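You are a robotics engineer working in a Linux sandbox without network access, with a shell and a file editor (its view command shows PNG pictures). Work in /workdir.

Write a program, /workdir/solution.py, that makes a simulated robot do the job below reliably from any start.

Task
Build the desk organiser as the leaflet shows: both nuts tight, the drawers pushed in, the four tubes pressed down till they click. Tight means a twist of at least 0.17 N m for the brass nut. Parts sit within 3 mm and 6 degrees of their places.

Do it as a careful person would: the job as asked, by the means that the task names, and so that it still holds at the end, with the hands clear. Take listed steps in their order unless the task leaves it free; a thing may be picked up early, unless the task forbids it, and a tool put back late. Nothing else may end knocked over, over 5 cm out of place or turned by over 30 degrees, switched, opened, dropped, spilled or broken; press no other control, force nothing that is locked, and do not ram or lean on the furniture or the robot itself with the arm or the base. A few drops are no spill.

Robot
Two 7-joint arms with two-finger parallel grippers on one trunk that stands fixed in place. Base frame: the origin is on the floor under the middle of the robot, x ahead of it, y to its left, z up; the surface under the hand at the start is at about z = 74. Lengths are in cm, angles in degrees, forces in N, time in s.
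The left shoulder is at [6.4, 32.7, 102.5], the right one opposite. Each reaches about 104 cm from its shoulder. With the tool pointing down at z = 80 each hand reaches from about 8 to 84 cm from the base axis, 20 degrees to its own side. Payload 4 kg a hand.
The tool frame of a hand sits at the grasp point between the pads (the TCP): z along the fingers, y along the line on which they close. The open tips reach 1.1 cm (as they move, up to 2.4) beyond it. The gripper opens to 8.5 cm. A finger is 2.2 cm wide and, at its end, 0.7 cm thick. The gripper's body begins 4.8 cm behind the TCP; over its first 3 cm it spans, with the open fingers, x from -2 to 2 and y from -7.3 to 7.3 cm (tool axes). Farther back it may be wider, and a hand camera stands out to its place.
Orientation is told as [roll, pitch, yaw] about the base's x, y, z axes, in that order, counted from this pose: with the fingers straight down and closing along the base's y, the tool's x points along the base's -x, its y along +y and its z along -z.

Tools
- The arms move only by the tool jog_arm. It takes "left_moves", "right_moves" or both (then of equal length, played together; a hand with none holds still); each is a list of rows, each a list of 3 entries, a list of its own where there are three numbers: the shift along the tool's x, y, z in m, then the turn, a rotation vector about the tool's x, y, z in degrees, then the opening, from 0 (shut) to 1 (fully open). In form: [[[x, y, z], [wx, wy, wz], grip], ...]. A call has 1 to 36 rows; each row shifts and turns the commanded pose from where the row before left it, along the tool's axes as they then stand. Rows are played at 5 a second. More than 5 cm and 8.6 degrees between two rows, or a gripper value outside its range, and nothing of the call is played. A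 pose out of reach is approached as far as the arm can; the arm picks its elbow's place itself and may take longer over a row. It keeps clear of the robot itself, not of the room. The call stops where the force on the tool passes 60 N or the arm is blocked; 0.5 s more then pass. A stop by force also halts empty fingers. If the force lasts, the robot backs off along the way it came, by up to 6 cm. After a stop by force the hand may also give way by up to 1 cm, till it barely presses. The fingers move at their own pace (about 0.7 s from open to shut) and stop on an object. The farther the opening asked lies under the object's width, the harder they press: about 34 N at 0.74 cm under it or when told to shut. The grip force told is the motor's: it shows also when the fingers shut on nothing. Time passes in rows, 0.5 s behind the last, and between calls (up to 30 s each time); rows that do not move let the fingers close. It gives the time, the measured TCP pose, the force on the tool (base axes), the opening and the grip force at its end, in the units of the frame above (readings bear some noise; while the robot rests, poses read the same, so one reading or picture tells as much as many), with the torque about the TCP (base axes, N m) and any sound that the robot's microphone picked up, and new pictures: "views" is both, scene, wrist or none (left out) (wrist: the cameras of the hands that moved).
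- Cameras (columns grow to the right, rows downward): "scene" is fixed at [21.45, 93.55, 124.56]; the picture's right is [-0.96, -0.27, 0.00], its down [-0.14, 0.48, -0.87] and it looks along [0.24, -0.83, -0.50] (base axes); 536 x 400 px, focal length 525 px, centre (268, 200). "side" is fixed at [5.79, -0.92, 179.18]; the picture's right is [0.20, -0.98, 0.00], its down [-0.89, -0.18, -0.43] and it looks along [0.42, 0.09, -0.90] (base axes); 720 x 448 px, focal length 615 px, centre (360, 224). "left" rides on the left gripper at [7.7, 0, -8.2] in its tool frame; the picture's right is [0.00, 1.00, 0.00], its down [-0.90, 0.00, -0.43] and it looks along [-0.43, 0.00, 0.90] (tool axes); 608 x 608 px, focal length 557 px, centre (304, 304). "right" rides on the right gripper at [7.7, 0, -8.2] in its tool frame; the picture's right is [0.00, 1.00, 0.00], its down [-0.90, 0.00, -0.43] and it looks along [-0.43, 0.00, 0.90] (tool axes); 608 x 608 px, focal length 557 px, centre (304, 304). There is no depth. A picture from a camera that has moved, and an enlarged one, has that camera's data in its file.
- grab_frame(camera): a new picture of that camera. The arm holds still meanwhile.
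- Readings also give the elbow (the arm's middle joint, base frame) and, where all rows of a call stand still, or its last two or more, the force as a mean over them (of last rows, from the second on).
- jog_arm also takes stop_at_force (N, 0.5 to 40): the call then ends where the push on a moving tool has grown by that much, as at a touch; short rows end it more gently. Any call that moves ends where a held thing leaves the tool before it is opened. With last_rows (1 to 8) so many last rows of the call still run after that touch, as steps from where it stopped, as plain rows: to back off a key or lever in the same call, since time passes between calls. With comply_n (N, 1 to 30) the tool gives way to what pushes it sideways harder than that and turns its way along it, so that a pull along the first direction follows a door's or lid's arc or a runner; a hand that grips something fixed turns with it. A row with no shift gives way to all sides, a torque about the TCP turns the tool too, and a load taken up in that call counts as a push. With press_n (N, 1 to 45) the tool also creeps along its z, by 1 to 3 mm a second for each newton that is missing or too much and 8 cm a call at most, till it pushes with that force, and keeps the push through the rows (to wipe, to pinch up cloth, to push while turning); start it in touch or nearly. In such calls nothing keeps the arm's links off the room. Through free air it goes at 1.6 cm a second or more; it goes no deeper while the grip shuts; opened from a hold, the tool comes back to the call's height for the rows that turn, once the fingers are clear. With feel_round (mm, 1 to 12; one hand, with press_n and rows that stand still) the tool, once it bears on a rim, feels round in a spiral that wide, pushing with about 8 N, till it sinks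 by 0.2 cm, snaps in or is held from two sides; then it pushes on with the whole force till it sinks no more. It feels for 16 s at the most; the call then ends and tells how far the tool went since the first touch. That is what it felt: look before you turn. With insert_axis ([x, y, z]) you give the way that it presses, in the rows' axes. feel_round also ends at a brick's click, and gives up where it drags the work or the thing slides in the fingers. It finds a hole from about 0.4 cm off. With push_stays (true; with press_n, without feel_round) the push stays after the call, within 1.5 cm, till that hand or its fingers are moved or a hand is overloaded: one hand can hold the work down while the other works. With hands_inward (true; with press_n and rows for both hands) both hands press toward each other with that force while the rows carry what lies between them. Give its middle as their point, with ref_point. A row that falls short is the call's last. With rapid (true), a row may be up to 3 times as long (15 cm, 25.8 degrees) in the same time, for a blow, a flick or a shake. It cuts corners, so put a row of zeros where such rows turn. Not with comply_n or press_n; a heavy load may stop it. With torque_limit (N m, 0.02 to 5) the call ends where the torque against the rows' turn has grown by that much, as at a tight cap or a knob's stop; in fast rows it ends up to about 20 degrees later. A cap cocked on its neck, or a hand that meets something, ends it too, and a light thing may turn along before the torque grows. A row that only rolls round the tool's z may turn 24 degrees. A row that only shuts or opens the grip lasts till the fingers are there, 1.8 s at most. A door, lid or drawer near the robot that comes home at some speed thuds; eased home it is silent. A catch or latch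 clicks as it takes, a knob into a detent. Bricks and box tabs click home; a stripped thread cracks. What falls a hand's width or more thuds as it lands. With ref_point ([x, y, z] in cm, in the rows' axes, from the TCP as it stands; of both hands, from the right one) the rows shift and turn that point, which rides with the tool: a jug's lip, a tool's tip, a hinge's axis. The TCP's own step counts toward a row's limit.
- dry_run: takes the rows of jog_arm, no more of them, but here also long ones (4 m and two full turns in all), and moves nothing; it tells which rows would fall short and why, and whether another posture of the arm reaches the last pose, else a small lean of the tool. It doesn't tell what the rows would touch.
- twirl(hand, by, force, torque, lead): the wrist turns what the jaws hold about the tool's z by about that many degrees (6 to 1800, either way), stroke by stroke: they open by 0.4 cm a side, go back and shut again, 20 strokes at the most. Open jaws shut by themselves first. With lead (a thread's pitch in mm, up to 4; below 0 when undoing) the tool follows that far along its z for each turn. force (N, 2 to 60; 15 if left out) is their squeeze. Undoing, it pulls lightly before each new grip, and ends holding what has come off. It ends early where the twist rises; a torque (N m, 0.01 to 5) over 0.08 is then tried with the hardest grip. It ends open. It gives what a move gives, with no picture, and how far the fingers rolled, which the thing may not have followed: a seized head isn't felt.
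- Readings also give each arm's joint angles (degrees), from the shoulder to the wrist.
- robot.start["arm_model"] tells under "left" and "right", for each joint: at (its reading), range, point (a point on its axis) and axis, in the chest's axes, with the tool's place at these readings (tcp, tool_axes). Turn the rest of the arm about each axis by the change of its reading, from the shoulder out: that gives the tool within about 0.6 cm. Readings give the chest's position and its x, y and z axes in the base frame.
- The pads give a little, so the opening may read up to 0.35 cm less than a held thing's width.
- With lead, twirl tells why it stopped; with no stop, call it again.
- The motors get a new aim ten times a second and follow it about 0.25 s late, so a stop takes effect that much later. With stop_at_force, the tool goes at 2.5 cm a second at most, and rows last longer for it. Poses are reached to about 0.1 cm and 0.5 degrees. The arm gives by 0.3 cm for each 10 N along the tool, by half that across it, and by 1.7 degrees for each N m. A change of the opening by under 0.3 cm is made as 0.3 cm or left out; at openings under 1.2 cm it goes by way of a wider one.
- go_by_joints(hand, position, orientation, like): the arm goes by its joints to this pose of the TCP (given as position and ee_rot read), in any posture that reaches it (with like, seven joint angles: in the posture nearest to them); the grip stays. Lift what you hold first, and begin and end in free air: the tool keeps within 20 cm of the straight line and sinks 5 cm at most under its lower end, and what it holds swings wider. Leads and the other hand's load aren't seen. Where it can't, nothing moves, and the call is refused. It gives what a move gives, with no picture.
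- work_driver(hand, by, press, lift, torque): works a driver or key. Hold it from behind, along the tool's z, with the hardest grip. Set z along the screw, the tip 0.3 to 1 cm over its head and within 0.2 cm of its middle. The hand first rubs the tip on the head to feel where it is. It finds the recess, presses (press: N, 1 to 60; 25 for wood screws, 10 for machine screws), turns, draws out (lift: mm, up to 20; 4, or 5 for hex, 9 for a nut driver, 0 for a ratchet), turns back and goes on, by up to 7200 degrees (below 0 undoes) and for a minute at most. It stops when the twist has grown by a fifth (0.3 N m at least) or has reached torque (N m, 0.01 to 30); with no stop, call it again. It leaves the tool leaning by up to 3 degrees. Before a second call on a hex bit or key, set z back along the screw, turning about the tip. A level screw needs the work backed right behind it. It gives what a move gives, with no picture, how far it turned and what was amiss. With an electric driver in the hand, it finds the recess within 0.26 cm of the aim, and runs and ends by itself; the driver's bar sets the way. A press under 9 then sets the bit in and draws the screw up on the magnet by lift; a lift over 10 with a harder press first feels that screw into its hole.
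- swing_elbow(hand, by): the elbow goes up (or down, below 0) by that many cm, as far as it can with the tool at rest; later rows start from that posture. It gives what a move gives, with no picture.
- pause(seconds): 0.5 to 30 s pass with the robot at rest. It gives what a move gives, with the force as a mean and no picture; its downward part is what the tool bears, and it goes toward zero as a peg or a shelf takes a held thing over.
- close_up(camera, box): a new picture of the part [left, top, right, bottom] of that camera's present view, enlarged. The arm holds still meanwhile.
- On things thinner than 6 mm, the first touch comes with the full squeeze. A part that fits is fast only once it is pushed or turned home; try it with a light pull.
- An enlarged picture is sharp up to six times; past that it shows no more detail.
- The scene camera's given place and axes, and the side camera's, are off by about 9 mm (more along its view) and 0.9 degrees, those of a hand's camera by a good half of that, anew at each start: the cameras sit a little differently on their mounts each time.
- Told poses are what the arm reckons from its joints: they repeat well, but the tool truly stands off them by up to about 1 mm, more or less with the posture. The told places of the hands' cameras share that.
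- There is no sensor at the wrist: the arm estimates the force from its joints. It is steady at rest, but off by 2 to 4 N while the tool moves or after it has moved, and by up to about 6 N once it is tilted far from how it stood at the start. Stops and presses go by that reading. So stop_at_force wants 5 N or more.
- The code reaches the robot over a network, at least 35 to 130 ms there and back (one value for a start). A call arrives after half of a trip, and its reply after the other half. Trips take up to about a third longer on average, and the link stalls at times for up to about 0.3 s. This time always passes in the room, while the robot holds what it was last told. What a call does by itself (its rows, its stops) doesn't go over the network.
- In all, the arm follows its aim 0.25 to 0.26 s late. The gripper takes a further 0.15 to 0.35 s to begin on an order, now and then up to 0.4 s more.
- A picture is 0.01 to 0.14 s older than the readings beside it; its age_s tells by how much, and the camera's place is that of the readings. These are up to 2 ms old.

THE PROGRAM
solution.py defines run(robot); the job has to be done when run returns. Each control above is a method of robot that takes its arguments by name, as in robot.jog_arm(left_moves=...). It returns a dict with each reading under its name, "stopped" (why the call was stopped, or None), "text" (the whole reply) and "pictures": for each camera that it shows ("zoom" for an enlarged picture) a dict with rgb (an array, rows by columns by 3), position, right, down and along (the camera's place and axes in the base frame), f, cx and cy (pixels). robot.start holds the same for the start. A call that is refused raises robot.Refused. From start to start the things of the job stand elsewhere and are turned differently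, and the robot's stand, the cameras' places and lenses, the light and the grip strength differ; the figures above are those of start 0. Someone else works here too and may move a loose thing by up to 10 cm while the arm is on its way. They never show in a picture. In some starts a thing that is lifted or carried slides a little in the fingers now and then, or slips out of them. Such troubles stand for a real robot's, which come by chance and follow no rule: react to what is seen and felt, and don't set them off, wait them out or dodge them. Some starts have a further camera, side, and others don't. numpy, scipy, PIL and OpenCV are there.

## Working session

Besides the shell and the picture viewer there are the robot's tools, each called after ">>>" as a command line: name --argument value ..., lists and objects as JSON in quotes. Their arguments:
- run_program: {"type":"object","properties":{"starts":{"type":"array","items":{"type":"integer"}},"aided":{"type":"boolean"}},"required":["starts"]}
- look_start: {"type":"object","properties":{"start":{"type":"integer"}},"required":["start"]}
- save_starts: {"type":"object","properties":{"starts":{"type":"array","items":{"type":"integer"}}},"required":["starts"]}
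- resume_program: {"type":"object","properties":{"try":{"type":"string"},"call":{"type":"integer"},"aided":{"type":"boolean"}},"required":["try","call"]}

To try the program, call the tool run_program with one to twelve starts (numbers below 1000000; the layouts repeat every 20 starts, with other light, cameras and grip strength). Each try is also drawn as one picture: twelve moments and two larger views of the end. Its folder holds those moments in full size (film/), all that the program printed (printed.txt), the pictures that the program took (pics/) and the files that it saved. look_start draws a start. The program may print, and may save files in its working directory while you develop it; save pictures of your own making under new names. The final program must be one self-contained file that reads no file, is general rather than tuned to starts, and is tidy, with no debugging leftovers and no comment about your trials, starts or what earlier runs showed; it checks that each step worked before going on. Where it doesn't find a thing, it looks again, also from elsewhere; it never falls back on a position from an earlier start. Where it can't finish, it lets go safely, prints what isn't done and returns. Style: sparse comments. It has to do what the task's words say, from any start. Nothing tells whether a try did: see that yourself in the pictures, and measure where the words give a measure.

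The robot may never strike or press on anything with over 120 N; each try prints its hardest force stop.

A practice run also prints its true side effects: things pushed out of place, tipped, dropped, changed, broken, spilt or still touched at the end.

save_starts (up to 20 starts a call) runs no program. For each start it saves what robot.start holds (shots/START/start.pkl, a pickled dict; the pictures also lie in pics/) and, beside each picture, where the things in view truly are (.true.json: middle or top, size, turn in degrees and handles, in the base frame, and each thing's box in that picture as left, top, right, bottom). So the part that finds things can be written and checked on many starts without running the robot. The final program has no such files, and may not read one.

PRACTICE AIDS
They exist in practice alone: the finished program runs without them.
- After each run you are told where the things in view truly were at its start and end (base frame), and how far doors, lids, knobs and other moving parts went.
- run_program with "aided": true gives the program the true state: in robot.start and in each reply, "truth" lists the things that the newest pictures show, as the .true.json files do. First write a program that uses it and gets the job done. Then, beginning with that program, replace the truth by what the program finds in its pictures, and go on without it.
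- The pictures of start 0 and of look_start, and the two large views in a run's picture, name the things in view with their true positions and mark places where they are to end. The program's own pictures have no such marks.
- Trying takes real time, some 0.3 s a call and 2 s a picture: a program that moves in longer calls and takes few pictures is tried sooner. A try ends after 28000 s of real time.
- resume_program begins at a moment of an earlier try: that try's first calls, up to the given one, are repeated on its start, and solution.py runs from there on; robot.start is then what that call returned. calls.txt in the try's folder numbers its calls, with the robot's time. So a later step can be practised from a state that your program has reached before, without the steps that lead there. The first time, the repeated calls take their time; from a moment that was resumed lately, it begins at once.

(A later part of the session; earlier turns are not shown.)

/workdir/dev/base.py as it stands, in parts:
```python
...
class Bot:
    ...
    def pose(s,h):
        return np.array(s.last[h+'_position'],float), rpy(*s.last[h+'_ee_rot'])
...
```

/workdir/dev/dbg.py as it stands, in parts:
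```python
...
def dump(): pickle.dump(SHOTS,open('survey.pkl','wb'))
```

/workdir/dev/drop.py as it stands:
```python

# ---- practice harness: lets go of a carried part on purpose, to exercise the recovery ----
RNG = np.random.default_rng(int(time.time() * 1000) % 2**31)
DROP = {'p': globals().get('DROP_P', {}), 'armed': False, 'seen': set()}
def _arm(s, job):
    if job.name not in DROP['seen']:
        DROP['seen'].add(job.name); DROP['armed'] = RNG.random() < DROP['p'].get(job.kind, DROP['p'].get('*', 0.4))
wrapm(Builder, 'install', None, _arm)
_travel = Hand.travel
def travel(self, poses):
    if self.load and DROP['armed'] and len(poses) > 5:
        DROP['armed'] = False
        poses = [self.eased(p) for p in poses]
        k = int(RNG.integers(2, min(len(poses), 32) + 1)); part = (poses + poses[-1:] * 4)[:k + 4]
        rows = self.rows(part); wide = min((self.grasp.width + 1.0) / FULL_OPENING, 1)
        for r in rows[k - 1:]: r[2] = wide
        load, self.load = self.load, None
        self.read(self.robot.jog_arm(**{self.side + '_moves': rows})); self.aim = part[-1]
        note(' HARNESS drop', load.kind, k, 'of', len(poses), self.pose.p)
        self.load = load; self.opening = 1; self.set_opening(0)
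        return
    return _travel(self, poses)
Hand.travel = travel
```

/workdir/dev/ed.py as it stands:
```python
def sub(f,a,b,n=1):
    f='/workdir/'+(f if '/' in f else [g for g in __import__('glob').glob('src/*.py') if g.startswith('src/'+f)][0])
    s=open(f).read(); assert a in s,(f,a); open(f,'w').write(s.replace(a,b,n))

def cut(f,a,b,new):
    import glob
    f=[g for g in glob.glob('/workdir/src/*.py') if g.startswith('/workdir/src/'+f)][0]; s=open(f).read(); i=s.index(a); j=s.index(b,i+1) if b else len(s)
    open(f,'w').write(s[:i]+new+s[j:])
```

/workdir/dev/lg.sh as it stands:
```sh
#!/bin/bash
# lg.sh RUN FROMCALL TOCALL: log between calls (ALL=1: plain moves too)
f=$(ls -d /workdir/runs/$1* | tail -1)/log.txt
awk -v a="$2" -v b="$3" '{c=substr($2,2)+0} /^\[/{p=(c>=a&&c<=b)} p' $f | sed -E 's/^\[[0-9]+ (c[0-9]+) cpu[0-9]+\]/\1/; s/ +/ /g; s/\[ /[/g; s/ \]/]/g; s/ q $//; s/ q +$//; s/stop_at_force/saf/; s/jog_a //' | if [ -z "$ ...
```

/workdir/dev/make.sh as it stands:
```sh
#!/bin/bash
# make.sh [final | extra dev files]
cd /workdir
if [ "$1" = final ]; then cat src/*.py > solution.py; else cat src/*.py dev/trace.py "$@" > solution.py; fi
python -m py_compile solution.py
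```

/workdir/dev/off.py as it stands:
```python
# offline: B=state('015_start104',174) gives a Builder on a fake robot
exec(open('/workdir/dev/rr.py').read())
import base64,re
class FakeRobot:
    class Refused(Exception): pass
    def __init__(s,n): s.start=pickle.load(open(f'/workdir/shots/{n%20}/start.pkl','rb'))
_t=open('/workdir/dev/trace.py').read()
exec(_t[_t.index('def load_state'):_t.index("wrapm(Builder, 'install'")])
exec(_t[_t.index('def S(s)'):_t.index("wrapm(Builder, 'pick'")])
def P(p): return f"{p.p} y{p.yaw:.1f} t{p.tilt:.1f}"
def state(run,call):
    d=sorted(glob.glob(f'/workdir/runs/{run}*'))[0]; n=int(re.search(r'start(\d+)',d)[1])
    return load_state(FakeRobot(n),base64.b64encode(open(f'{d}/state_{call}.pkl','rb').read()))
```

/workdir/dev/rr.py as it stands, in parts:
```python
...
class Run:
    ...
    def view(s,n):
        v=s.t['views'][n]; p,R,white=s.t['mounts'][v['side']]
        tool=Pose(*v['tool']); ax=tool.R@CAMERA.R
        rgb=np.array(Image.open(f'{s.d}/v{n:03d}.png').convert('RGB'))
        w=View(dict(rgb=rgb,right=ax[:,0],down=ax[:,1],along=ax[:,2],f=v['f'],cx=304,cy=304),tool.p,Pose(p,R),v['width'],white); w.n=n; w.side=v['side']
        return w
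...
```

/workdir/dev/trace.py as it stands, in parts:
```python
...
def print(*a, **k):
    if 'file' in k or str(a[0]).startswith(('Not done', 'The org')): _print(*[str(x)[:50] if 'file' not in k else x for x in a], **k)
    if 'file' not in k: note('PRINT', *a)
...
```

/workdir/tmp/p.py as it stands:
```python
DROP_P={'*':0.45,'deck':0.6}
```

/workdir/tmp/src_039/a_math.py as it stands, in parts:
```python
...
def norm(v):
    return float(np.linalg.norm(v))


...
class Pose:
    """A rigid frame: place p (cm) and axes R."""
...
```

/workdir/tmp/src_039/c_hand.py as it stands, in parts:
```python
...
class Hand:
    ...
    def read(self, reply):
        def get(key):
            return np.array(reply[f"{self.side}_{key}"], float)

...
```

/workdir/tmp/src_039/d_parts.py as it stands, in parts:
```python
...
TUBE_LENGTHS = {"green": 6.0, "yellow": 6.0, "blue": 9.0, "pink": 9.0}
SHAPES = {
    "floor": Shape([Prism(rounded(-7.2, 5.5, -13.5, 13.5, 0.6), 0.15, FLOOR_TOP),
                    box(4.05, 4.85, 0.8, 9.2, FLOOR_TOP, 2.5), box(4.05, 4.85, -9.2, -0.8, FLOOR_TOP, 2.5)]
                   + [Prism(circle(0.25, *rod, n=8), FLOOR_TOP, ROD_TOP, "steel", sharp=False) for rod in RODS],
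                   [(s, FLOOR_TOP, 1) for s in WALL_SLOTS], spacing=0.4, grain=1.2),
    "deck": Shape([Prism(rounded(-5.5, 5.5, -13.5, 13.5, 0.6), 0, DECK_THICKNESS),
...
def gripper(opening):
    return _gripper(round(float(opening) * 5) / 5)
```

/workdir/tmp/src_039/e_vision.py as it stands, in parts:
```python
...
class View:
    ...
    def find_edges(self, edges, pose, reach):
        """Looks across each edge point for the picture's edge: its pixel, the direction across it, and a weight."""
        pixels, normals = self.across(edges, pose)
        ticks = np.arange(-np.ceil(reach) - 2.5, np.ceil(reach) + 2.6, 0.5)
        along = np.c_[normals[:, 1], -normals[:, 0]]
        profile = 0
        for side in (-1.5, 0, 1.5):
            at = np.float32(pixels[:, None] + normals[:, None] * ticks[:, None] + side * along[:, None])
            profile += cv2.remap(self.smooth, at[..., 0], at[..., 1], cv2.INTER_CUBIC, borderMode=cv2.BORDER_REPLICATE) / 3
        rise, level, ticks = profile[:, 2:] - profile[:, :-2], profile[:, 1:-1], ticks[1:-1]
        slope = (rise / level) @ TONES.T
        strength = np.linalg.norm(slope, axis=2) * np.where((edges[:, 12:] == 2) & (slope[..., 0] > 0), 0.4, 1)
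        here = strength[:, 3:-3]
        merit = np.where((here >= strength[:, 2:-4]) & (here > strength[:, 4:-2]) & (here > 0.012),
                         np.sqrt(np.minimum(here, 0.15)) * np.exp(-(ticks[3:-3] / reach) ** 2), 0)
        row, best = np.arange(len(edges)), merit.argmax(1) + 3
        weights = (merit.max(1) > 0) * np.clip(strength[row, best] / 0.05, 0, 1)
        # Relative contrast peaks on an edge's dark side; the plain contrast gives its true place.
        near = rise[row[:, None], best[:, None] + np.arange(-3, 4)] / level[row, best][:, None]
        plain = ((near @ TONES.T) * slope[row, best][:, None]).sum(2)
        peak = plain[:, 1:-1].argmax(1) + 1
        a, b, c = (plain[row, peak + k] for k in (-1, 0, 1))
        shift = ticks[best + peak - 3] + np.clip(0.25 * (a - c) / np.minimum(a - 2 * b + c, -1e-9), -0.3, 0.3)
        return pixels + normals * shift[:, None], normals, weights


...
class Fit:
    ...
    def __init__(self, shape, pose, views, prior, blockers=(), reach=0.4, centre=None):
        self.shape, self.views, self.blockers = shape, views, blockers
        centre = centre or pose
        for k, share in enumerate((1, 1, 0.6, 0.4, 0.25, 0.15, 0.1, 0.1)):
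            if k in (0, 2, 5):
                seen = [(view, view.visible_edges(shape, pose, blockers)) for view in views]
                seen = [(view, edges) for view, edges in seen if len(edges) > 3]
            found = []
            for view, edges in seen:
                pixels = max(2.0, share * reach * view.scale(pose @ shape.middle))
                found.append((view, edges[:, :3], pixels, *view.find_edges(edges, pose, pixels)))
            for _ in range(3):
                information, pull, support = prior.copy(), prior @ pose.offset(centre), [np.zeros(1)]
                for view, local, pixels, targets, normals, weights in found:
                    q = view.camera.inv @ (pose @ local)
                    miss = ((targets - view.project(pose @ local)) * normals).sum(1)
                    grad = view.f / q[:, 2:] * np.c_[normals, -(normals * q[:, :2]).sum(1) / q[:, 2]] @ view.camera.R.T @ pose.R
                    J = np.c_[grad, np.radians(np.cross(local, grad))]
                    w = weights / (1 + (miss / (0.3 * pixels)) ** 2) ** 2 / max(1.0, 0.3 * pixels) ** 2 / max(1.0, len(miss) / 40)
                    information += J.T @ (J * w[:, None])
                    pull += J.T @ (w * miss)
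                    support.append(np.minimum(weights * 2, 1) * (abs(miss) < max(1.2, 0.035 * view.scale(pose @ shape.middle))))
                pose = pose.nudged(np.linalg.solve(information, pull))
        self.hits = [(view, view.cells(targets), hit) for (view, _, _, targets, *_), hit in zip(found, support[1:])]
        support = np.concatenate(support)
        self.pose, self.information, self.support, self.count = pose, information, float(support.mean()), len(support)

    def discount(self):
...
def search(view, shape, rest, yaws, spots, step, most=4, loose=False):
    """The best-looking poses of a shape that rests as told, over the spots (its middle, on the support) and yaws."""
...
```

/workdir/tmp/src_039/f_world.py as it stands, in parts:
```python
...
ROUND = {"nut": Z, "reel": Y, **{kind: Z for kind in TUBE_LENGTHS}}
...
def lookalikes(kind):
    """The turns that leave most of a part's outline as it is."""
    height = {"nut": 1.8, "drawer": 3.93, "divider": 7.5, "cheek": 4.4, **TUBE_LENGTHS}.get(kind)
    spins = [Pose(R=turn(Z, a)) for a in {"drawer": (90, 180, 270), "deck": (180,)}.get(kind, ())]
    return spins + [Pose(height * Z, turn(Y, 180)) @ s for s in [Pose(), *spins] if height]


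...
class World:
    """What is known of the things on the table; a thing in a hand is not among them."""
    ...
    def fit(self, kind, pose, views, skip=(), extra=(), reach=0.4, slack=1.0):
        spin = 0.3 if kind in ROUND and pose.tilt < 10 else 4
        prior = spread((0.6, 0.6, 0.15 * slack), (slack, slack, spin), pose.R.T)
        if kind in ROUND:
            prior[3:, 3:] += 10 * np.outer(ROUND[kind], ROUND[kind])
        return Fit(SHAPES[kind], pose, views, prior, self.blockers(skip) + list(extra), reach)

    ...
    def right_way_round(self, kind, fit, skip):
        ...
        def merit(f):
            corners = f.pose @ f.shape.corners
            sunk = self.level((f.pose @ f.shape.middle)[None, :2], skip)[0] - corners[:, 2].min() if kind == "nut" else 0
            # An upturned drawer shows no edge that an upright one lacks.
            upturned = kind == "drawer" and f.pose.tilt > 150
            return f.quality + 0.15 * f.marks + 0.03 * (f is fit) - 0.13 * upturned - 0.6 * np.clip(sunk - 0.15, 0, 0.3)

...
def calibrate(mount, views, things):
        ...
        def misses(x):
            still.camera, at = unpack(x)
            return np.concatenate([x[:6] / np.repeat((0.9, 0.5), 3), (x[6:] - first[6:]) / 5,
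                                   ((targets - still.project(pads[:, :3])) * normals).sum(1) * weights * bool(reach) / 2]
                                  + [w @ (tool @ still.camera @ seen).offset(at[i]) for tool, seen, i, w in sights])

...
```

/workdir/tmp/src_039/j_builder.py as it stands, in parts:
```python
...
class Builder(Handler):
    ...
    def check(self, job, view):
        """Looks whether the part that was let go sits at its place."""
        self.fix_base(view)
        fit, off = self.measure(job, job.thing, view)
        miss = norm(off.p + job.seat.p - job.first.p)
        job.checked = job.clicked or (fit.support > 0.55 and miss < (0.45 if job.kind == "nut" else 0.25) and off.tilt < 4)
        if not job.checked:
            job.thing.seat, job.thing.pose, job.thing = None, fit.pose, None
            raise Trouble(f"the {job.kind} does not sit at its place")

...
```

View /workdir/tmp/a.png

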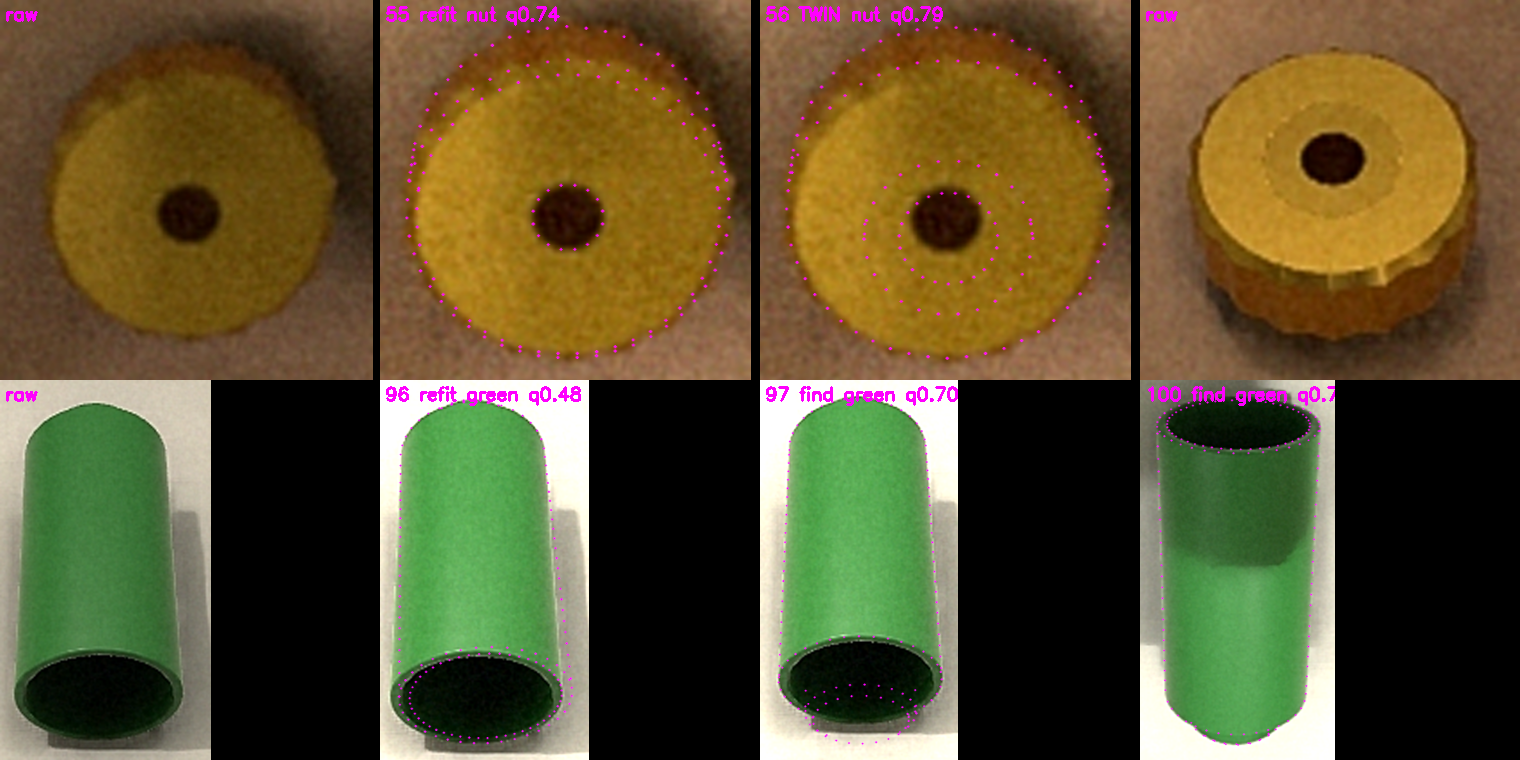

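```bash
cd /workdir && cat > tmp/e1.py <<'E'
exec(open('dev/ed.py').read())
sub('e', "weights = (merit.max(1) > 0) * np.clip(strength[row, best] / 0.05, 0, 1)", "weights = (merit.max(1) > 0) * strength[row, best] / 0.05")
sub('e', "w = weights / (1 + (miss", "w = np.minimum(weights, 1) / (1 + (miss")
sub('e', "        support = np.concatenate(support)\n", "        support = np.concatenate(support)\n        self.contrast = float((support * np.sqrt(np.minimum(np.concatenate([[0]] + [f[-1] for f in found]) / 5, 1))).mean())\n")
sub('f', ".sum(1) * weights * bool(reach) / 2]", ".sum(1) * np.minimum(weights, 1) * bool(reach) / 2]")
E
python tmp/e1.py; grep -n "find_edges" src/*.py dev/*.py | cut -c1-140; dev/make.sh; cat > dev/twin.py <<'E'
exec(open('dev/off.py').read())
rows=[]
for d in sorted(glob.glob('runs/039_*')+glob.glob('runs/040_*')+glob.glob('runs/032_*')+glob.glob('runs/022_*')):
    R=Run(d); F=R.t['fits']; L=open(d+'/log.txt').read().split('\n')
    good=[]; cur=[]
    for l in L:
        if ' PICK ' in l: cur=[]
        m=re.search(r'FIT (\d+) refit (\w+)',l)
        if m: cur.append(int(m[1]))
        if ' PRINT ' in l or ' TWIN ' in l or ' find ' in l: cur=[]
        if re.search(' (PLACE|PASS|SETDOWN) ',l): good+=cur[:1]; cur=[]
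    if '151' in d: good+=[55,58,63,62*0+59]
    if '168' in d: good+=[99]
    W=World()
    for i in good:
        f=F[i]; k=f['kind']
        if not lookalikes(k): continue
        try: vs=[R.view(n) for n in f['views']]
        except Exception: continue
        for v,c in zip(vs,f['cams']): v.camera=Pose(*c)
        bl=[(SHAPES.get(k2) or gripper(k2),Pose(p,Rr),m) for k2,p,Rr,m in f['blockers']]
        a=W.fit(k,Pose(*f['pose']),vs,extra=bl,reach=0.25)
        for tw in lookalikes(k):
            b=W.fit(k,a.pose@tw,vs,extra=bl,reach=0.25)
            rows.append((k,d[5:],i,round(a.pose.tilt),a.quality+0.15*a.marks-b.quality-0.15*b.marks,a.contrast-b.contrast,a.contrast,b.pose.tilt))
pickle.dump(rows,open('tmp/twin.pkl','wb'))
for ks in (['nut'],list(TUBE_LENGTHS),['drawer'],['cheek'],['divider'],['deck']):
    r=[x for x in rows if x[0] in ks and not (x[0]=='drawer' and x[7]>150)]; A=np.array([x[4:7] for x in r])
    print(ks,len(r),'q',np.percentile(A[:,0],[0,2,10,50]).round(2),'c',np.percentile(A[:,1],[0,2,10,50]).round(2),'sum',np.percentile(A[:,0]+A[:,1],[0,2,10,50]).round(2))
    print('   ',[(x[1][-4:],x[2],x[3],round(x[4],2),round(x[5],2)) for x in sorted(r,key=lambda x:x[4]+x[5])[:5]])
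E
time python dev/twin.py
```

```text
src/e_vision.py:155:    def find_edges(self, edges, pose, reach):
src/e_vision.py:210:                found.append((view, edges[:, :3], pixels, *view.find_edges(edges, pose, pixels)))
src/f_world.py:262:        targets, normals, weights = still.find_edges(pads, Pose(), reach or 1)
dev/v3.py:21:            t,n,w=v.find_edges(e,pose,px);u=v.project(pose@e[:,:3]);m=((t-u)*n).sum(1);w=np.sqrt(w/(1+(m/(.4*px))**2)**2)
['nut'] 85 q [-0.03  0.    0.04  0.19] c [0.03 0.06 0.13 0.22] sum [-0.    0.07  0.19  0.42]
    [('t151', 55, 0, -0.03, 0.03), ('1008', 88, 180, -0.02, 0.03), ('t151', 59, 0, 0.02, 0.08), ('t151', 64, 0, 0.02, 0.08), ('1005', 74, 0, 0.01, 0.11)]
['green', 'yellow', 'blue', 'pink'] 121 q [0.02 0.04 0.07 0.14] c [0.09 0.13 0.17 0.22] sum [0.19 0.21 0.25 0.36]
    [('t151', 130, 0, 0.05, 0.14), ('1004', 161, 0, 0.05, 0.15), ('1004', 178, 0, 0.06, 0.15), ('t145', 97, 0, 0.03, 0.18), ('t153', 114, 89, 0.13, 0.09)]
['drawer'] 142 q [0.04 0.23 0.28 0.52] c [-0.11 -0.07 -0.06  0.05] sum [0.04 0.15 0.23 0.61]
    [('t133', 85, 1, 0.04, 0.0), ('t130', 85, 0, 0.23, -0.11), ('t150', 89, 0, 0.24, -0.1), ('t133', 69, 0, 0.22, -0.07), ('t164', 90, 0, 0.26, -0.07)]
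['cheek'] 76 q [0.06 0.14 0.23 0.36] c [-0.02  0.08  0.17  0.24] sum [0.04 0.24 0.42 0.61]
    [('t151', 148, 0, 0.06, -0.02), ('t177', 139, 0, 0.1, 0.14), ('t161', 119, 0, 0.19, 0.06), ('t161', 125, 0, 0.18, 0.11), ('t143', 132, 0, 0.23, 0.16)]
['divider'] 36 q [0.52 0.58 0.67 0.78] c [0.21 0.27 0.29 0.39] sum [0.74 0.89 0.97 1.15]
    [('1004', 200, 53, 0.52, 0.21), ('t158', 144, 0, 0.66, 0.29), ('t161', 131, 0, 0.67, 0.29), ('t168', 141, 0, 0.67, 0.3), ('t147', 143, 0, 0.68, 0.29)]
['deck'] 38 q [0.29 0.3  0.32 0.35] c [0.32 0.32 0.33 0.35] sum [0.61 0.63 0.65 0.7 ]
    [('t151', 37, 0, 0.29, 0.32), ('t147', 35, 0, 0.3, 0.33), ('t161', 35, 0, 0.3, 0.33), ('1005', 35, 0, 0.33, 0.33), ('t127', 35, 0, 0.32, 0.34)]
real	0m57.349s
user	0m55.945s
sys	0m1.180s
```

```bash
cd /workdir && cat > tmp/e1.py <<'E'
exec(open('dev/ed.py').read())
sub('f', "            return f.quality + 0.15 * f.marks + 0.03 * (f is fit) - 0.13 * upturned - 0.6 * np.clip(sunk - 0.15, 0, 0.3)",
"""            return (f.quality + 0.15 * f.marks + 1.5 * f.contrast * (kind in ROUND) + 0.03 * (f is fit)
                    - 0.13 * upturned - 0.6 * np.clip(sunk - 0.15, 0, 0.3))""")
sub('e', """        self.contrast = float((support * np.sqrt(np.minimum(np.concatenate([[0]] + [f[-1] for f in found]) / 5, 1))).mean())
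""", """        strengths = np.concatenate([np.zeros(1)] + [weights for *_, weights in found])
        self.contrast = float((support * np.sqrt(np.minimum(strengths / 5, 1))).mean())
""")
sub('j', "        miss = norm(off.p + job.seat.p - job.first.p)\n", "        miss = off.p + job.seat.p - job.first.p\n        miss = norm(miss * (1, 1, 1 if miss[2] > 0 else 0.4))\n")
E
python tmp/e1.py; dev/make.sh; for r in 134:475:520 177:90:135 177:179:225; do IFS=: read a b c <<< $r; d=$(ls -d runs/0[34]*_start$a | tail -1); W=170 dev/lg.sh $(basename $d) $b $c | grep -E 'FIT|in tool|PRINT|saf' | cut -c1-150 | sed -n 3,16p; echo; done
```

```text
c478 FIT 135 refit cheek [90] [50.55 47.22 75.29] y-179.7 t0.0 q0.93 s0.95 c0.95 n178 d[0.01 0.04 0.01 -0.01 0.09 -0.14]
c480 FIT 136 refit cheek [90, 91] [50.56 47.23 75.29] y-179.6 t0.0 q0.94 s0.95 c0.95 n349 d[-0. -0.01 -0. 0.01 0. 0.12]
c482 ! l 6 {'saf': 8} [50.53 47.21 79.22] [-0.1 -0.3 0.2] F [-1.5 -1.3 1.9] w 1.6 0.1
c487 FIT 137 held cheek [92] [59.93 6.11 83.2] y178.8 t0.4 q0.62 s0.83 c0.70 n114 d[-0.01 0.01 -0.01 0.07 0.1 -0.09]
c487 in tool [-0.02 -0.01 1.75] [0.12 0.17 -0.06] [0.83, 0.78, 0.65, 0.79, 0.83]
c487 FIT 138 base organiser [92] [59.9 11.63 74.] y-1.3 t0.0 q0.88 s0.88 c0.96 n676 d[0.02 0.02 0.01 -0.02 -0.02 -0.01]
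c490 ! l 8 {'saf': 14} [59.79 6.01 85.16] [0. 0.2 -1.4] F [-1.7 -2.4 -0.6] w 0.61 28.3 q ['stopped in row 8 (left hand): FORCE']
c492 ! l 4 {'saf': 14} [59.8 5.97 85.15] [0. -0.1 -1.3] F [-2.4 -1.4 13.3] w 0.61 27.7
c495 ! l 4 {'saf': 14} [59.81 5.98 85.14] [-0.1 -0.4 -1.3] F [-3.5 1.5 17.] w 0.61 28.1
c498 ! l 4 {'saf': 14} [59.83 5.97 85.13] [0. -0.3 -1.4] F [-5.7 0. 16.5] w 0.61 28.4
c499 PRINT outer cheek: the cheek does not go into its place
c505 FIT 139 SLID cheek [93] [60.42 6. 81.55] y178.4 t14.6 q0.80 s0.87 c0.85 n118 d[-0.56 0. -1.72 -0.01 14.26 -0.15]
c505 in tool [-0.04 -0.02 3.54] [0.23 -14.1 -0.07] [0.81, 0.87, 0.81, 0.82, 0.72]
c505 FIT 140 base organiser [93] [59.92 11.63 74.01] y-1.4 t0.0 q0.90 s0.90 c0.97 n677 d[0.02 0. 0.01 -0. 0.02 -0.13]

c95 FIT 25 refit wall [18] [53.24 27.54 75.29] y-4.6 t0.0 q0.91 s0.93 c0.92 n180 d[0.03 0. -0.02 -0.31 -0.05 0.05]
c97 FIT 26 refit wall [18, 19] [53.25 27.52 75.29] y-4.5 t0.0 q0.84 s0.89 c0.87 n375 d[0.01 -0.02 -0. -0. 0. 0.13]
c99 ! l 6 {'saf': 8} [53.26 27.48 79.25] [0. -0.1 -4.4] F [-1.1 -0.3 1.2] w 2.4 0.0
c104 FIT 27 held wall [20] [51.61 -1.99 78.43] y-0.2 t0.2 q0.74 s0.88 c0.78 n127 d[0.07 -0.01 -0.01 0.09 -0.3 -0.19]
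c104 in tool [-0.03 -0.01 1.58] [-0.08 -0.09 0.19] [0.88, 0.92, 0.84, 0.76, 0.89]
c104 FIT 28 base organiser [20] [51.61 -3.97 73.98] y0.2 t0.0 q0.98 s1.00 c0.95 n212 d[0.02 0. -0.01 0.01 -0.01 0.01]
c110 ! l 8 {'saf': 14} [51.64 -3.98 79.69] [0.2 0. 0.3] F [-2.9 2.6 13.] w 0.59 39.3
c113 ! l 2 {'saf': 14} [51.66 -4. 79.69] [-0.1 -0.1 0.2] F [-0.4 -0.8 12.5] w 0.59 39.3
c116 ! l 2 {'saf': 14} [51.64 -4. 79.69] [-0.1 0. 0.1] F [0. 0.1 11.8] w 0.59 39.3
c119 ! l 2 {'saf': 14} [51.62 -4. 79.68] [0. 0. 0.4] F [0.9 -0.4 12.3] w 0.59 39.5
c120 PRINT middle wall: the wall does not go into its place
c126 FIT 29 held wall [21] [51.65 -1.97 78.4] y0.2 t0.3 q0.77 s0.88 c0.81 n125 d[0.02 0. -0.02 0.09 -0.1 -0.01]
c126 in tool [-0.05 -0.01 1.59] [-0.1 -0.13 0.2] [0.88, 0.89, 0.85, 0.88, 0.83]
c126 FIT 30 base organiser [21] [51.52 -3.92 73.98] y0.4 t0.1 q0.98 s1.00 c0.94 n213 d[-0.09 0.05 0. 0.01 0.01 0.14]

c185 FIT 47 refit nut [32] [34.29 30.69 75.29] y-0.0 t0.0 q0.78 s0.80 c0.92 n151 d[-0.04 0.03 0.01 0.04 -0.04 -0.]
c187 FIT 48 refit nut [32, 33] [34.2 30.69 75.5] y-0.0 t0.4 q0.90 s0.91 c0.90 n301 d[-0.09 0. 0.21 -0.07 0.4 0.]
c189 ! r 6 {'saf': 8} [34.26 30.7 77.95] [-0.1 0.2 0.2] F [1.1 0.2 -0.5] w 3.81 0.0
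c196 FIT 49 held nut [34] [53.16 8.04 83.2] y0.5 t1.2 q0.87 s0.90 c0.95 n120 d[-0.17 0. -0.11 0.02 1.12 0.01]
c196 in tool [0.16 0. 1.8] [0.01 1.38 -0.] [0.9, 0.93, 0.61, 0.95, 0.91]
c196 FIT 50 base organiser [34] [51.5 -3.94 74.04] y0.6 t0.0 q0.94 s0.96 c0.97 n146 d[0.01 -0.01 0.03 0.04 0.01 0.04]
c199 ! r 8 {'saf': 6} [53.4 7.98 84.05] [-0.2 -1.2 0.7] F [1.3 0.1 -1.3] w 2.4 40.8 q ['stopped in row 5 (right hand): FORCE']
c201 ! r 5 {'saf': 6} [53.55 7.92 83.84] [0. -1.3 0.8] F [1.1 -0.2 -1.4] w 2.4 41.4 q ['stopped in row 4 (right hand): FORCE']
c203 ! r 4 {'saf': 6} [53.52 7.94 83.84] [0. -1.4 0.5] F [1.7 1.9 -1.2] w 2.4 40.9 q ['stopped in row 3 (right hand): FORCE']
c205 ! r 4 {'saf': 6} [53.46 8. 83.84] [0.1 -1.2 0.6] F [0. 0.6 0.4] w 2.4 41.0 q ['stopped in row 3 (right hand): FORCE']
c205 PRINT left nut: the nut does not go into its place
c213 FIT 51 SLID nut [35] [53.48 7.96 82.94] y0.6 t1.2 q0.93 s0.96 c0.96 n120 d[-0. 0. -0.28 0.06 1.42 -0.02]
c213 in tool [0.15 0. 2.09] [0. 2.84 -0.] [0.84, 0.96, 0.65, 0.92, 0.84]
c213 FIT 52 base organiser [35] [51.54 -3.95 74.01] y0.3 t0.0 q0.96 s0.98 c0.97 n174 d[0.05 -0.01 -0.02 -0.02 0. -0.37]
```

```bash
cd /workdir && echo "DROP_P={'*':0.4,'deck':0.5}" > tmp/p.py; dev/make.sh tmp/p.py dev/drop.py
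```

```text
(no output)
```

>>> run_program --starts '[1013,1014,1015,1016,1018,1019,1022,1026]' --aided true

```text
start 1013: the program ran to its end; ended at 2963 s after 1268 calls; force stops 0; side effects: none; picture: runs/041_start1013/film.png
truly, at the start (base frame, cm): organiser floor middle [45.7, -9.0, 77.6], turned -90.0 degrees; handled deck middle [30.0, -9.0, 77.9], turned -90.0 degrees; side wall middle [46.3, 27.2, 77.4], turned -88.0 degrees; side wall middle [46.5, 22.8, 77.4], turned -88.0 degrees; side wall middle [46.6, 18.3, 77.4], turned -88.0 degrees; little drawer middle [32.9, -32.3, 77.2], turned -89.0 degrees; little drawer middle [36.7, -44.1, 77.2], turned 84.0 degrees; forked cheek middle [34.8, 26.9, 77.1], turned -88.0 degrees; forked cheek middle [35.0, 22.4, 77.1], turned -88.0 degrees; tape reel middle [34.2, 13.4, 76.9], turned -88.0 degrees; note divider middle [46.8, 11.8, 78.6], turned -88.0 degrees; brass nut middle [27.4, 25.7, 76.0], turned 92.0 degrees; brass nut middle [27.5, 19.7, 76.0], turned 92.0 degrees; pencil tube middle [55.1, -46.9, 75.5], turned -16.0 degrees; pencil tube middle [47.6, -29.8, 79.4], turned 91.0 degrees; pencil tube middle [47.7, -35.4, 77.9], turned 91.0 degrees
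truly, at the end (base frame, cm): organiser floor middle [45.8, -9.1, 77.6], turned -90.0 degrees; handled deck middle [46.6, -9.1, 83.4], turned -90.0 degrees; side wall middle [46.7, 0.9, 77.4], turned -90.0 degrees; side wall middle [46.6, -9.1, 77.4], turned -90.0 degrees; side wall middle [46.5, -19.1, 77.4], turned 90.0 degrees; little drawer middle [45.5, -4.1, 77.2], turned -90.0 degrees; little drawer middle [45.4, -14.2, 77.2], turned -90.0 degrees; forked cheek middle [46.6, -14.7, 82.2], turned -90.0 degrees; forked cheek middle [46.6, -11.9, 82.2], turned -90.0 degrees; tape reel middle [46.6, -13.3, 83.5], turned -90.0 degrees; note divider middle [46.6, -17.3, 83.7], turned 90.0 degrees; brass nut middle [48.5, -21.0, 81.1], turned 140.0 degrees; brass nut middle [48.7, 2.8, 81.1], turned -93.0 degrees; pencil tube middle [49.4, -1.5, 84.5], turned -14.0 degrees; pencil tube middle [49.4, -6.2, 84.5], turned 121.0 degrees; pencil tube middle [44.0, -1.4, 83.0], turned -24.0 degrees
The organiser is built.

start 1014: the program ran to its end; ended at 1442 s after 516 calls; force stops 8, the hardest at 81 N; side effects: none; picture: runs/041_start1014/film.png
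truly, at the start (base frame, cm): organiser floor middle [59.0, 11.3, 77.6], turned -91.0 degrees; handled deck middle [45.0, 11.0, 77.9], turned -90.0 degrees; side wall middle [62.1, 47.3, 77.4], turned -89.0 degrees; side wall middle [62.1, 42.8, 77.4], turned -89.0 degrees; side wall middle [62.2, 38.3, 77.4], turned -89.0 degrees; little drawer middle [46.5, -10.4, 77.2], turned 164.0 degrees; little drawer middle [46.2, -28.1, 77.2], turned -65.0 degrees; forked cheek middle [50.6, 47.2, 77.1], turned -89.0 degrees; forked cheek middle [50.6, 42.7, 77.1], turned -89.0 degrees; tape reel middle [49.7, 33.7, 76.9], turned -89.0 degrees; note divider middle [62.2, 31.8, 78.6], turned -89.0 degrees; brass nut middle [52.9, 39.0, 76.0], turned -29.0 degrees; brass nut middle [43.3, 51.5, 75.2], turned -6.0 degrees; pencil tube middle [64.1, -19.8, 79.4], turned 91.0 degrees; pencil tube middle [63.8, -8.6, 79.4], turned 91.0 degrees; pencil tube middle [64.0, -14.2, 77.9], turned 91.0 degrees
truly, at the end (base frame, cm): organiser floor middle [59.0, 11.4, 77.6], turned -91.0 degrees; handled deck middle [72.2, 10.3, 77.7], turned -94.0 degrees; side wall middle [60.1, 21.4, 77.4], turned 89.0 degrees; side wall middle [59.8, 11.3, 77.4], turned -91.0 degrees; side wall middle [59.6, 1.4, 77.4], turned -92.0 degrees; little drawer middle [46.5, -10.4, 77.2], turned 164.0 degrees; little drawer middle [46.2, -28.1, 77.2], turned -65.0 degrees; forked cheek middle [50.6, 47.2, 77.1], turned -89.0 degrees; forked cheek middle [50.6, 42.7, 77.1], turned -89.0 degrees; tape reel middle [49.7, 33.7, 76.9], turned -89.0 degrees; note divider middle [62.2, 31.8, 78.6], turned -89.0 degrees; brass nut middle [52.9, 39.0, 76.0], turned -29.0 degrees; brass nut middle [43.3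, 51.5, 75.2], turned -6.0 degrees; pencil tube middle [64.1, -19.8, 79.4], turned 91.0 degrees; pencil tube middle [63.8, -8.6, 79.4], turned 91.0 degrees; pencil tube middle [64.0, -14.2, 77.9], turned 91.0 degrees
Not done: deck, left nut, right nut, left drawer,

start 1015: the program ran to its end; ended at 1899 s after 878 calls; force stops 0; side effects: none; picture: runs/041_start1015/film.png
truly, at the start (base frame, cm): organiser floor middle [61.9, 1.7, 77.6], turned -87.0 degrees; handled deck middle [45.0, 1.0, 77.9], turned -90.0 degrees; side wall middle [63.4, 38.2, 77.4], turned -95.0 degrees; side wall middle [63.0, 33.7, 77.4], turned -95.0 degrees; side wall middle [62.7, 29.2, 77.4], turned -95.0 degrees; little drawer middle [44.2, -24.1, 77.2], turned -44.0 degrees; little drawer middle [49.2, -39.3, 77.2], turned -76.0 degrees; forked cheek middle [51.9, 39.1, 77.1], turned -95.0 degrees; forked cheek middle [51.6, 34.7, 77.1], turned -95.0 degrees; tape reel middle [49.8, 25.8, 76.9], turned -95.0 degrees; note divider middle [62.1, 22.7, 78.6], turned -95.0 degrees; brass nut middle [46.6, 36.5, 76.0], turned 171.0 degrees; brass nut middle [43.9, 32.8, 76.0], turned 85.0 degrees; pencil tube middle [65.6, -29.0, 79.4], turned 100.0 degrees; pencil tube middle [63.8, -17.9, 79.4], turned 100.0 degrees; pencil tube middle [58.7, -41.4, 75.5], turned -81.0 degrees
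truly, at the end (base frame, cm): organiser floor middle [61.7, 1.9, 77.6], turned -87.0 degrees; handled deck middle [62.6, 1.9, 83.4], turned -87.0 degrees; side wall middle [62.1, 11.9, 77.4], turned 93.0 degrees; side wall middle [62.6, 1.9, 77.4], turned -87.0 degrees; side wall middle [63.1, -8.1, 77.4], turned -87.0 degrees; little drawer middle [61.2, 6.9, 77.2], turned -87.0 degrees; little drawer middle [61.7, -3.0, 77.2], turned -87.0 degrees; forked cheek middle [62.9, -3.6, 82.2], turned -87.0 degrees; forked cheek middle [62.8, -0.8, 82.2], turned -87.0 degrees; tape reel middle [62.8, -2.2, 83.5], turned -87.0 degrees; note divider middle [63.0, -6.2, 83.7], turned -87.0 degrees; brass nut middle [65.2, -9.9, 81.1], turned -156.0 degrees; brass nut middle [64.0, 13.9, 81.1], turned -61.0 degrees; pencil tube middle [64.9, 9.8, 84.5], turned 149.0 degrees; pencil tube middle [65.1, 5.1, 84.5], turned 133.0 degrees; pencil tube middle [59.5, 9.5, 83.0], turned 179.0 degrees
The organiser is built.

start 1016: the program ran to its end; ended at 1889 s after 781 calls; force stops 0; side effects: og nut0 on the floor; picture: runs/041_start1016/film.png
truly, at the start (base frame, cm): organiser floor middle [57.0, -4.1, 77.6], turned -84.0 degrees; handled deck middle [41.1, -3.7, 77.9], turned -92.0 degrees; side wall middle [55.9, 32.9, 77.4], turned -88.0 degrees; side wall middle [56.1, 28.4, 77.4], turned -88.0 degrees; side wall middle [56.2, 23.9, 77.4], turned -88.0 degrees; little drawer middle [40.8, -28.7, 77.2], turned -170.0 degrees; little drawer middle [50.7, -40.5, 77.2], turned 178.0 degrees; forked cheek middle [44.4, 32.5, 77.1], turned -88.0 degrees; forked cheek middle [44.6, 28.0, 77.1], turned -88.0 degrees; tape reel middle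 [43.9, 19.0, 76.9], turned -88.0 degrees; note divider middle [56.4, 17.4, 78.6], turned -88.0 degrees; brass nut middle [39.1, 30.7, 76.0], turned -58.0 degrees; brass nut middle [37.2, 25.3, 76.0], turned 92.0 degrees; pencil tube middle [61.5, -35.5, 79.4], turned 94.0 degrees; pencil tube middle [60.6, -24.4, 79.4], turned 94.0 degrees; pencil tube middle [61.0, -29.9, 77.9], turned 94.0 degrees
truly, at the end (base frame, cm): organiser floor middle [57.0, -4.1, 77.6], turned -85.0 degrees; handled deck middle [57.9, -4.0, 83.4], turned -85.0 degrees; side wall middle [57.0, 5.9, 77.4], turned -85.0 degrees; side wall middle [57.9, -4.0, 77.4], turned 95.0 degrees; side wall middle [58.8, -14.0, 77.4], turned -85.0 degrees; little drawer middle [40.8, -28.7, 77.2], turned -170.0 degrees; little drawer middle [50.7, -40.5, 77.2], turned 178.0 degrees; forked cheek middle [44.4, 32.5, 77.1], turned -88.0 degrees; forked cheek middle [44.6, 28.0, 77.1], turned -88.0 degrees; tape reel middle [43.9, 19.0, 76.9], turned -88.0 degrees; note divider middle [56.4, 17.4, 78.6], turned -88.0 degrees; brass nut middle [101.5, 51.2, 1.3], turned 151.0 degrees; brass nut middle [58.7, 8.0, 81.2], turned 120.0 degrees; pencil tube middle [61.5, -35.5, 79.4], turned 94.0 degrees; pencil tube middle [60.6, -24.4, 79.4], turned 94.0 degrees; pencil tube middle [61.0, -29.9, 77.9], turned 94.0 degrees
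Not done: right nut, left drawer, right drawer, gr

start 1018: the program ran to its end; ended at 3411 s after 1366 calls; force stops 0; side effects: none; picture: runs/041_start1018/film.png
truly, at the start (base frame, cm): organiser floor middle [65.7, -4.0, 77.6], turned -90.0 degrees; handled deck middle [50.0, -4.0, 77.9], turned -90.0 degrees; side wall middle [66.7, 31.7, 77.4], turned -93.0 degrees; side wall middle [66.5, 27.2, 77.4], turned -93.0 degrees; side wall middle [66.3, 22.7, 77.4], turned -93.0 degrees; little drawer middle [52.1, -27.7, 77.2], turned 174.0 degrees; little drawer middle [55.0, -39.3, 77.2], turned -89.0 degrees; forked cheek middle [55.2, 32.3, 77.1], turned -93.0 degrees; forked cheek middle [55.0, 27.8, 77.1], turned -93.0 degrees; tape reel middle [53.5, 18.9, 76.9], turned -93.0 degrees; note divider middle [65.9, 16.2, 78.6], turned -93.0 degrees; brass nut middle [48.6, 34.0, 76.0], turned -69.0 degrees; brass nut middle [47.4, 25.7, 76.0], turned 87.0 degrees; pencil tube middle [69.6, -35.7, 79.4], turned 91.0 degrees; pencil tube middle [69.4, -24.5, 79.4], turned 91.0 degrees; pencil tube middle [61.9, -49.2, 75.5], turned -5.0 degrees
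truly, at the end (base frame, cm): organiser floor middle [68.7, -4.1, 77.6], turned -94.0 degrees; handled deck middle [69.6, -4.2, 83.4], turned -94.0 degrees; side wall middle [70.3, 5.8, 77.4], turned -94.0 degrees; side wall middle [69.6, -4.2, 77.4], turned -94.0 degrees; side wall middle [68.8, -14.2, 77.4], turned -94.0 degrees; little drawer middle [68.8, 0.9, 77.2], turned -94.0 degrees; little drawer middle [68.1, -9.1, 77.2], turned -94.0 degrees; forked cheek middle [69.4, -7.0, 82.2], turned -94.0 degrees; forked cheek middle [15.6, -8.3, 4.9], turned -97.0 degrees; tape reel middle [53.5, 18.9, 76.9], turned -93.0 degrees; note divider middle [65.9, 16.2, 78.6], turned -93.0 degrees; brass nut middle [72.5, 7.5, 81.1], turned -123.0 degrees; brass nut middle [70.7, -16.2, 81.1], turned -48.0 degrees; pencil tube middle [72.9, 3.3, 84.5], turned 139.0 degrees; pencil tube middle [72.5, -1.4, 84.5], turned 42.0 degrees; pencil tube middle [67.5, 3.7, 83.0], turned 137.0 degrees
Not done: outer cheek, divider, reel

start 1019: the program ran to its end; ended at 1957 s after 875 calls; force stops 0; side effects: none; picture: runs/041_start1019/film.png
truly, at the start (base frame, cm): organiser floor middle [64.9, 11.7, 77.6], turned -94.0 degrees; handled deck middle [50.0, 11.0, 77.9], turned -90.0 degrees; side wall middle [67.7, 47.6, 77.4], turned -93.0 degrees; side wall middle [67.5, 43.1, 77.4], turned -93.0 degrees; side wall middle [67.2, 38.6, 77.4], turned -93.0 degrees; little drawer middle [54.5, -11.5, 77.2], turned -89.0 degrees; little drawer middle [49.2, -27.2, 77.2], turned -87.0 degrees; forked cheek middle [56.3, 48.3, 77.1], turned -93.0 degrees; forked cheek middle [56.0, 43.8, 77.1], turned -93.0 degrees; tape reel middle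 [54.4, 34.9, 76.9], turned -93.0 degrees; note divider middle [66.8, 32.1, 78.6], turned -93.0 degrees; brass nut middle [53.7, 40.4, 76.0], turned -83.0 degrees; brass nut middle [48.3, 41.8, 76.0], turned 87.0 degrees; pencil tube middle [69.4, -20.0, 79.4], turned 91.0 degrees; pencil tube middle [69.2, -8.8, 79.4], turned 91.0 degrees; pencil tube middle [59.5, -33.4, 75.5], turned 147.0 degrees
truly, at the end (base frame, cm): organiser floor middle [65.0, 11.7, 77.6], turned -94.0 degrees; handled deck middle [65.8, 11.6, 83.4], turned -94.0 degrees; side wall middle [66.6, 21.6, 77.4], turned -94.0 degrees; side wall middle [65.8, 11.6, 77.4], turned -94.0 degrees; side wall middle [65.1, 1.6, 77.4], turned -94.0 degrees; little drawer middle [65.1, 16.7, 77.2], turned -94.0 degrees; little drawer middle [64.3, 6.8, 77.2], turned -94.0 degrees; forked cheek middle [65.5, 6.0, 82.2], turned -94.0 degrees; forked cheek middle [65.7, 8.8, 82.2], turned -94.0 degrees; tape reel middle [65.5, 7.4, 83.5], turned -94.0 degrees; note divider middle [65.2, 3.4, 83.7], turned -94.0 degrees; brass nut middle [67.0, -0.4, 81.1], turned -133.0 degrees; brass nut middle [68.7, 23.3, 81.1], turned 32.0 degrees; pencil tube middle [69.1, 19.1, 84.5], turned 70.0 degrees; pencil tube middle [68.8, 14.4, 84.5], turned 147.0 degrees; pencil tube middle [63.7, 19.5, 83.0], turned -99.0 degrees
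The organiser is built.

start 1022: the program ran to its end; ended at 2343 s after 916 calls; force stops 0; side effects: none; picture: runs/041_start1022/film.png
truly, at the start (base frame, cm): organiser floor middle [65.6, 1.0, 77.6], turned -90.0 degrees; handled deck middle [50.0, 1.0, 77.9], turned -90.0 degrees; side wall middle [66.3, 37.2, 77.4], turned -87.0 degrees; side wall middle [66.5, 32.7, 77.4], turned -87.0 degrees; side wall middle [66.8, 28.3, 77.4], turned -87.0 degrees; little drawer middle [55.2, -22.9, 77.2], turned -86.0 degrees; little drawer middle [52.4, -38.3, 77.2], turned 106.0 degrees; forked cheek middle [54.8, 36.7, 77.1], turned -87.0 degrees; forked cheek middle [55.1, 32.2, 77.1], turned -87.0 degrees; tape reel middle [54.5, 23.1, 76.9], turned -87.0 degrees; note divider middle [67.1, 21.8, 78.6], turned -87.0 degrees; brass nut middle [48.8, 37.0, 76.0], turned 84.0 degrees; brass nut middle [47.7, 29.3, 76.0], turned 93.0 degrees; pencil tube middle [70.4, -30.8, 79.4], turned 94.0 degrees; pencil tube middle [69.7, -19.6, 79.4], turned 94.0 degrees; pencil tube middle [70.1, -25.2, 77.9], turned 94.0 degrees
truly, at the end (base frame, cm): organiser floor middle [65.6, 0.9, 77.6], turned -90.0 degrees; handled deck middle [66.5, 0.9, 83.4], turned -89.0 degrees; side wall middle [66.4, 10.9, 77.4], turned -90.0 degrees; side wall middle [66.5, 0.9, 77.4], turned -90.0 degrees; side wall middle [66.6, -9.1, 77.4], turned -90.0 degrees; little drawer middle [65.3, 6.0, 77.2], turned -90.0 degrees; little drawer middle [65.4, -4.1, 77.2], turned -90.0 degrees; forked cheek middle [66.6, -4.7, 82.2], turned -89.0 degrees; forked cheek middle [66.5, -1.9, 82.2], turned -90.0 degrees; tape reel middle [54.5, 23.1, 76.9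], turned -87.0 degrees; note divider middle [48.5, 1.2, 78.2], turned -89.0 degrees; brass nut middle [68.6, -11.0, 81.1], turned 130.0 degrees; brass nut middle [68.4, 12.8, 81.1], turned 45.0 degrees; pencil tube middle [69.2, 8.6, 84.5], turned 145.0 degrees; pencil tube middle [69.2, 3.9, 84.5], turned 119.0 degrees; pencil tube middle [63.8, 8.6, 83.0], turned 65.0 degrees
Not done: divider, reel

start 1026: the program ran to its end; ended at 4026 s after 1518 calls; force stops 0; side effects: none; picture: runs/041_start1026/film.png
truly, at the start (base frame, cm): organiser floor middle [51.4, -8.5, 77.6], turned -97.0 degrees; handled deck middle [34.9, -7.5, 77.9], turned -90.0 degrees; side wall middle [51.5, 28.0, 77.4], turned -90.0 degrees; side wall middle [51.5, 23.5, 77.4], turned -90.0 degrees; side wall middle [51.5, 19.0, 77.4], turned -90.0 degrees; little drawer middle [42.2, -31.8, 77.2], turned 100.0 degrees; little drawer middle [37.2, -47.5, 77.2], turned 19.0 degrees; forked cheek middle [40.0, 28.0, 77.1], turned -90.0 degrees; forked cheek middle [40.0, 23.5, 77.1], turned -90.0 degrees; tape reel middle [39.0, 14.5, 76.9], turned -90.0 degrees; note divider middle [51.5, 12.5, 78.6], turned -90.0 degrees; brass nut middle [35.1, 30.1, 76.0], turned 9.0 degrees; brass nut middle [50.4, 32.2, 75.3], turned -179.0 degrees; pencil tube middle [54.0, -40.3, 79.4], turned 90.0 degrees; pencil tube middle [54.0, -29.1, 79.4], turned 90.0 degrees; pencil tube middle [52.7, -52.8, 75.5], turned 89.0 degrees
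truly, at the end (base frame, cm): organiser floor middle [51.4, -8.4, 77.6], turned -97.0 degrees; handled deck middle [52.3, -8.5, 83.4], turned -97.0 degrees; side wall middle [53.5, 1.4, 77.4], turned 83.0 degrees; side wall middle [52.3, -8.5, 77.4], turned -97.0 degrees; side wall middle [51.1, -18.4, 77.4], turned -97.0 degrees; little drawer middle [51.7, -3.4, 77.2], turned -97.0 degrees; little drawer middle [50.6, -13.3, 77.2], turned -97.0 degrees; forked cheek middle [51.7, -14.0, 82.2], turned -97.0 degrees; forked cheek middle [52.0, -11.3, 82.2], turned -97.0 degrees; tape reel middle [39.0, 14.5, 76.9], turned -90.0 degrees; note divider middle [34.8, -7.6, 78.1], turned -60.0 degrees; brass nut middle [55.7, 3.0, 81.1], turned -169.0 degrees; brass nut middle [52.9, -20.6, 81.1], turned -75.0 degrees; pencil tube middle [55.9, -1.2, 84.5], turned 113.0 degrees; pencil tube middle [55.3, -5.8, 84.5], turned 114.0 degrees; pencil tube middle [50.5, -0.5, 83.0], turned 120.0 degrees
Not done: divider, reel
```

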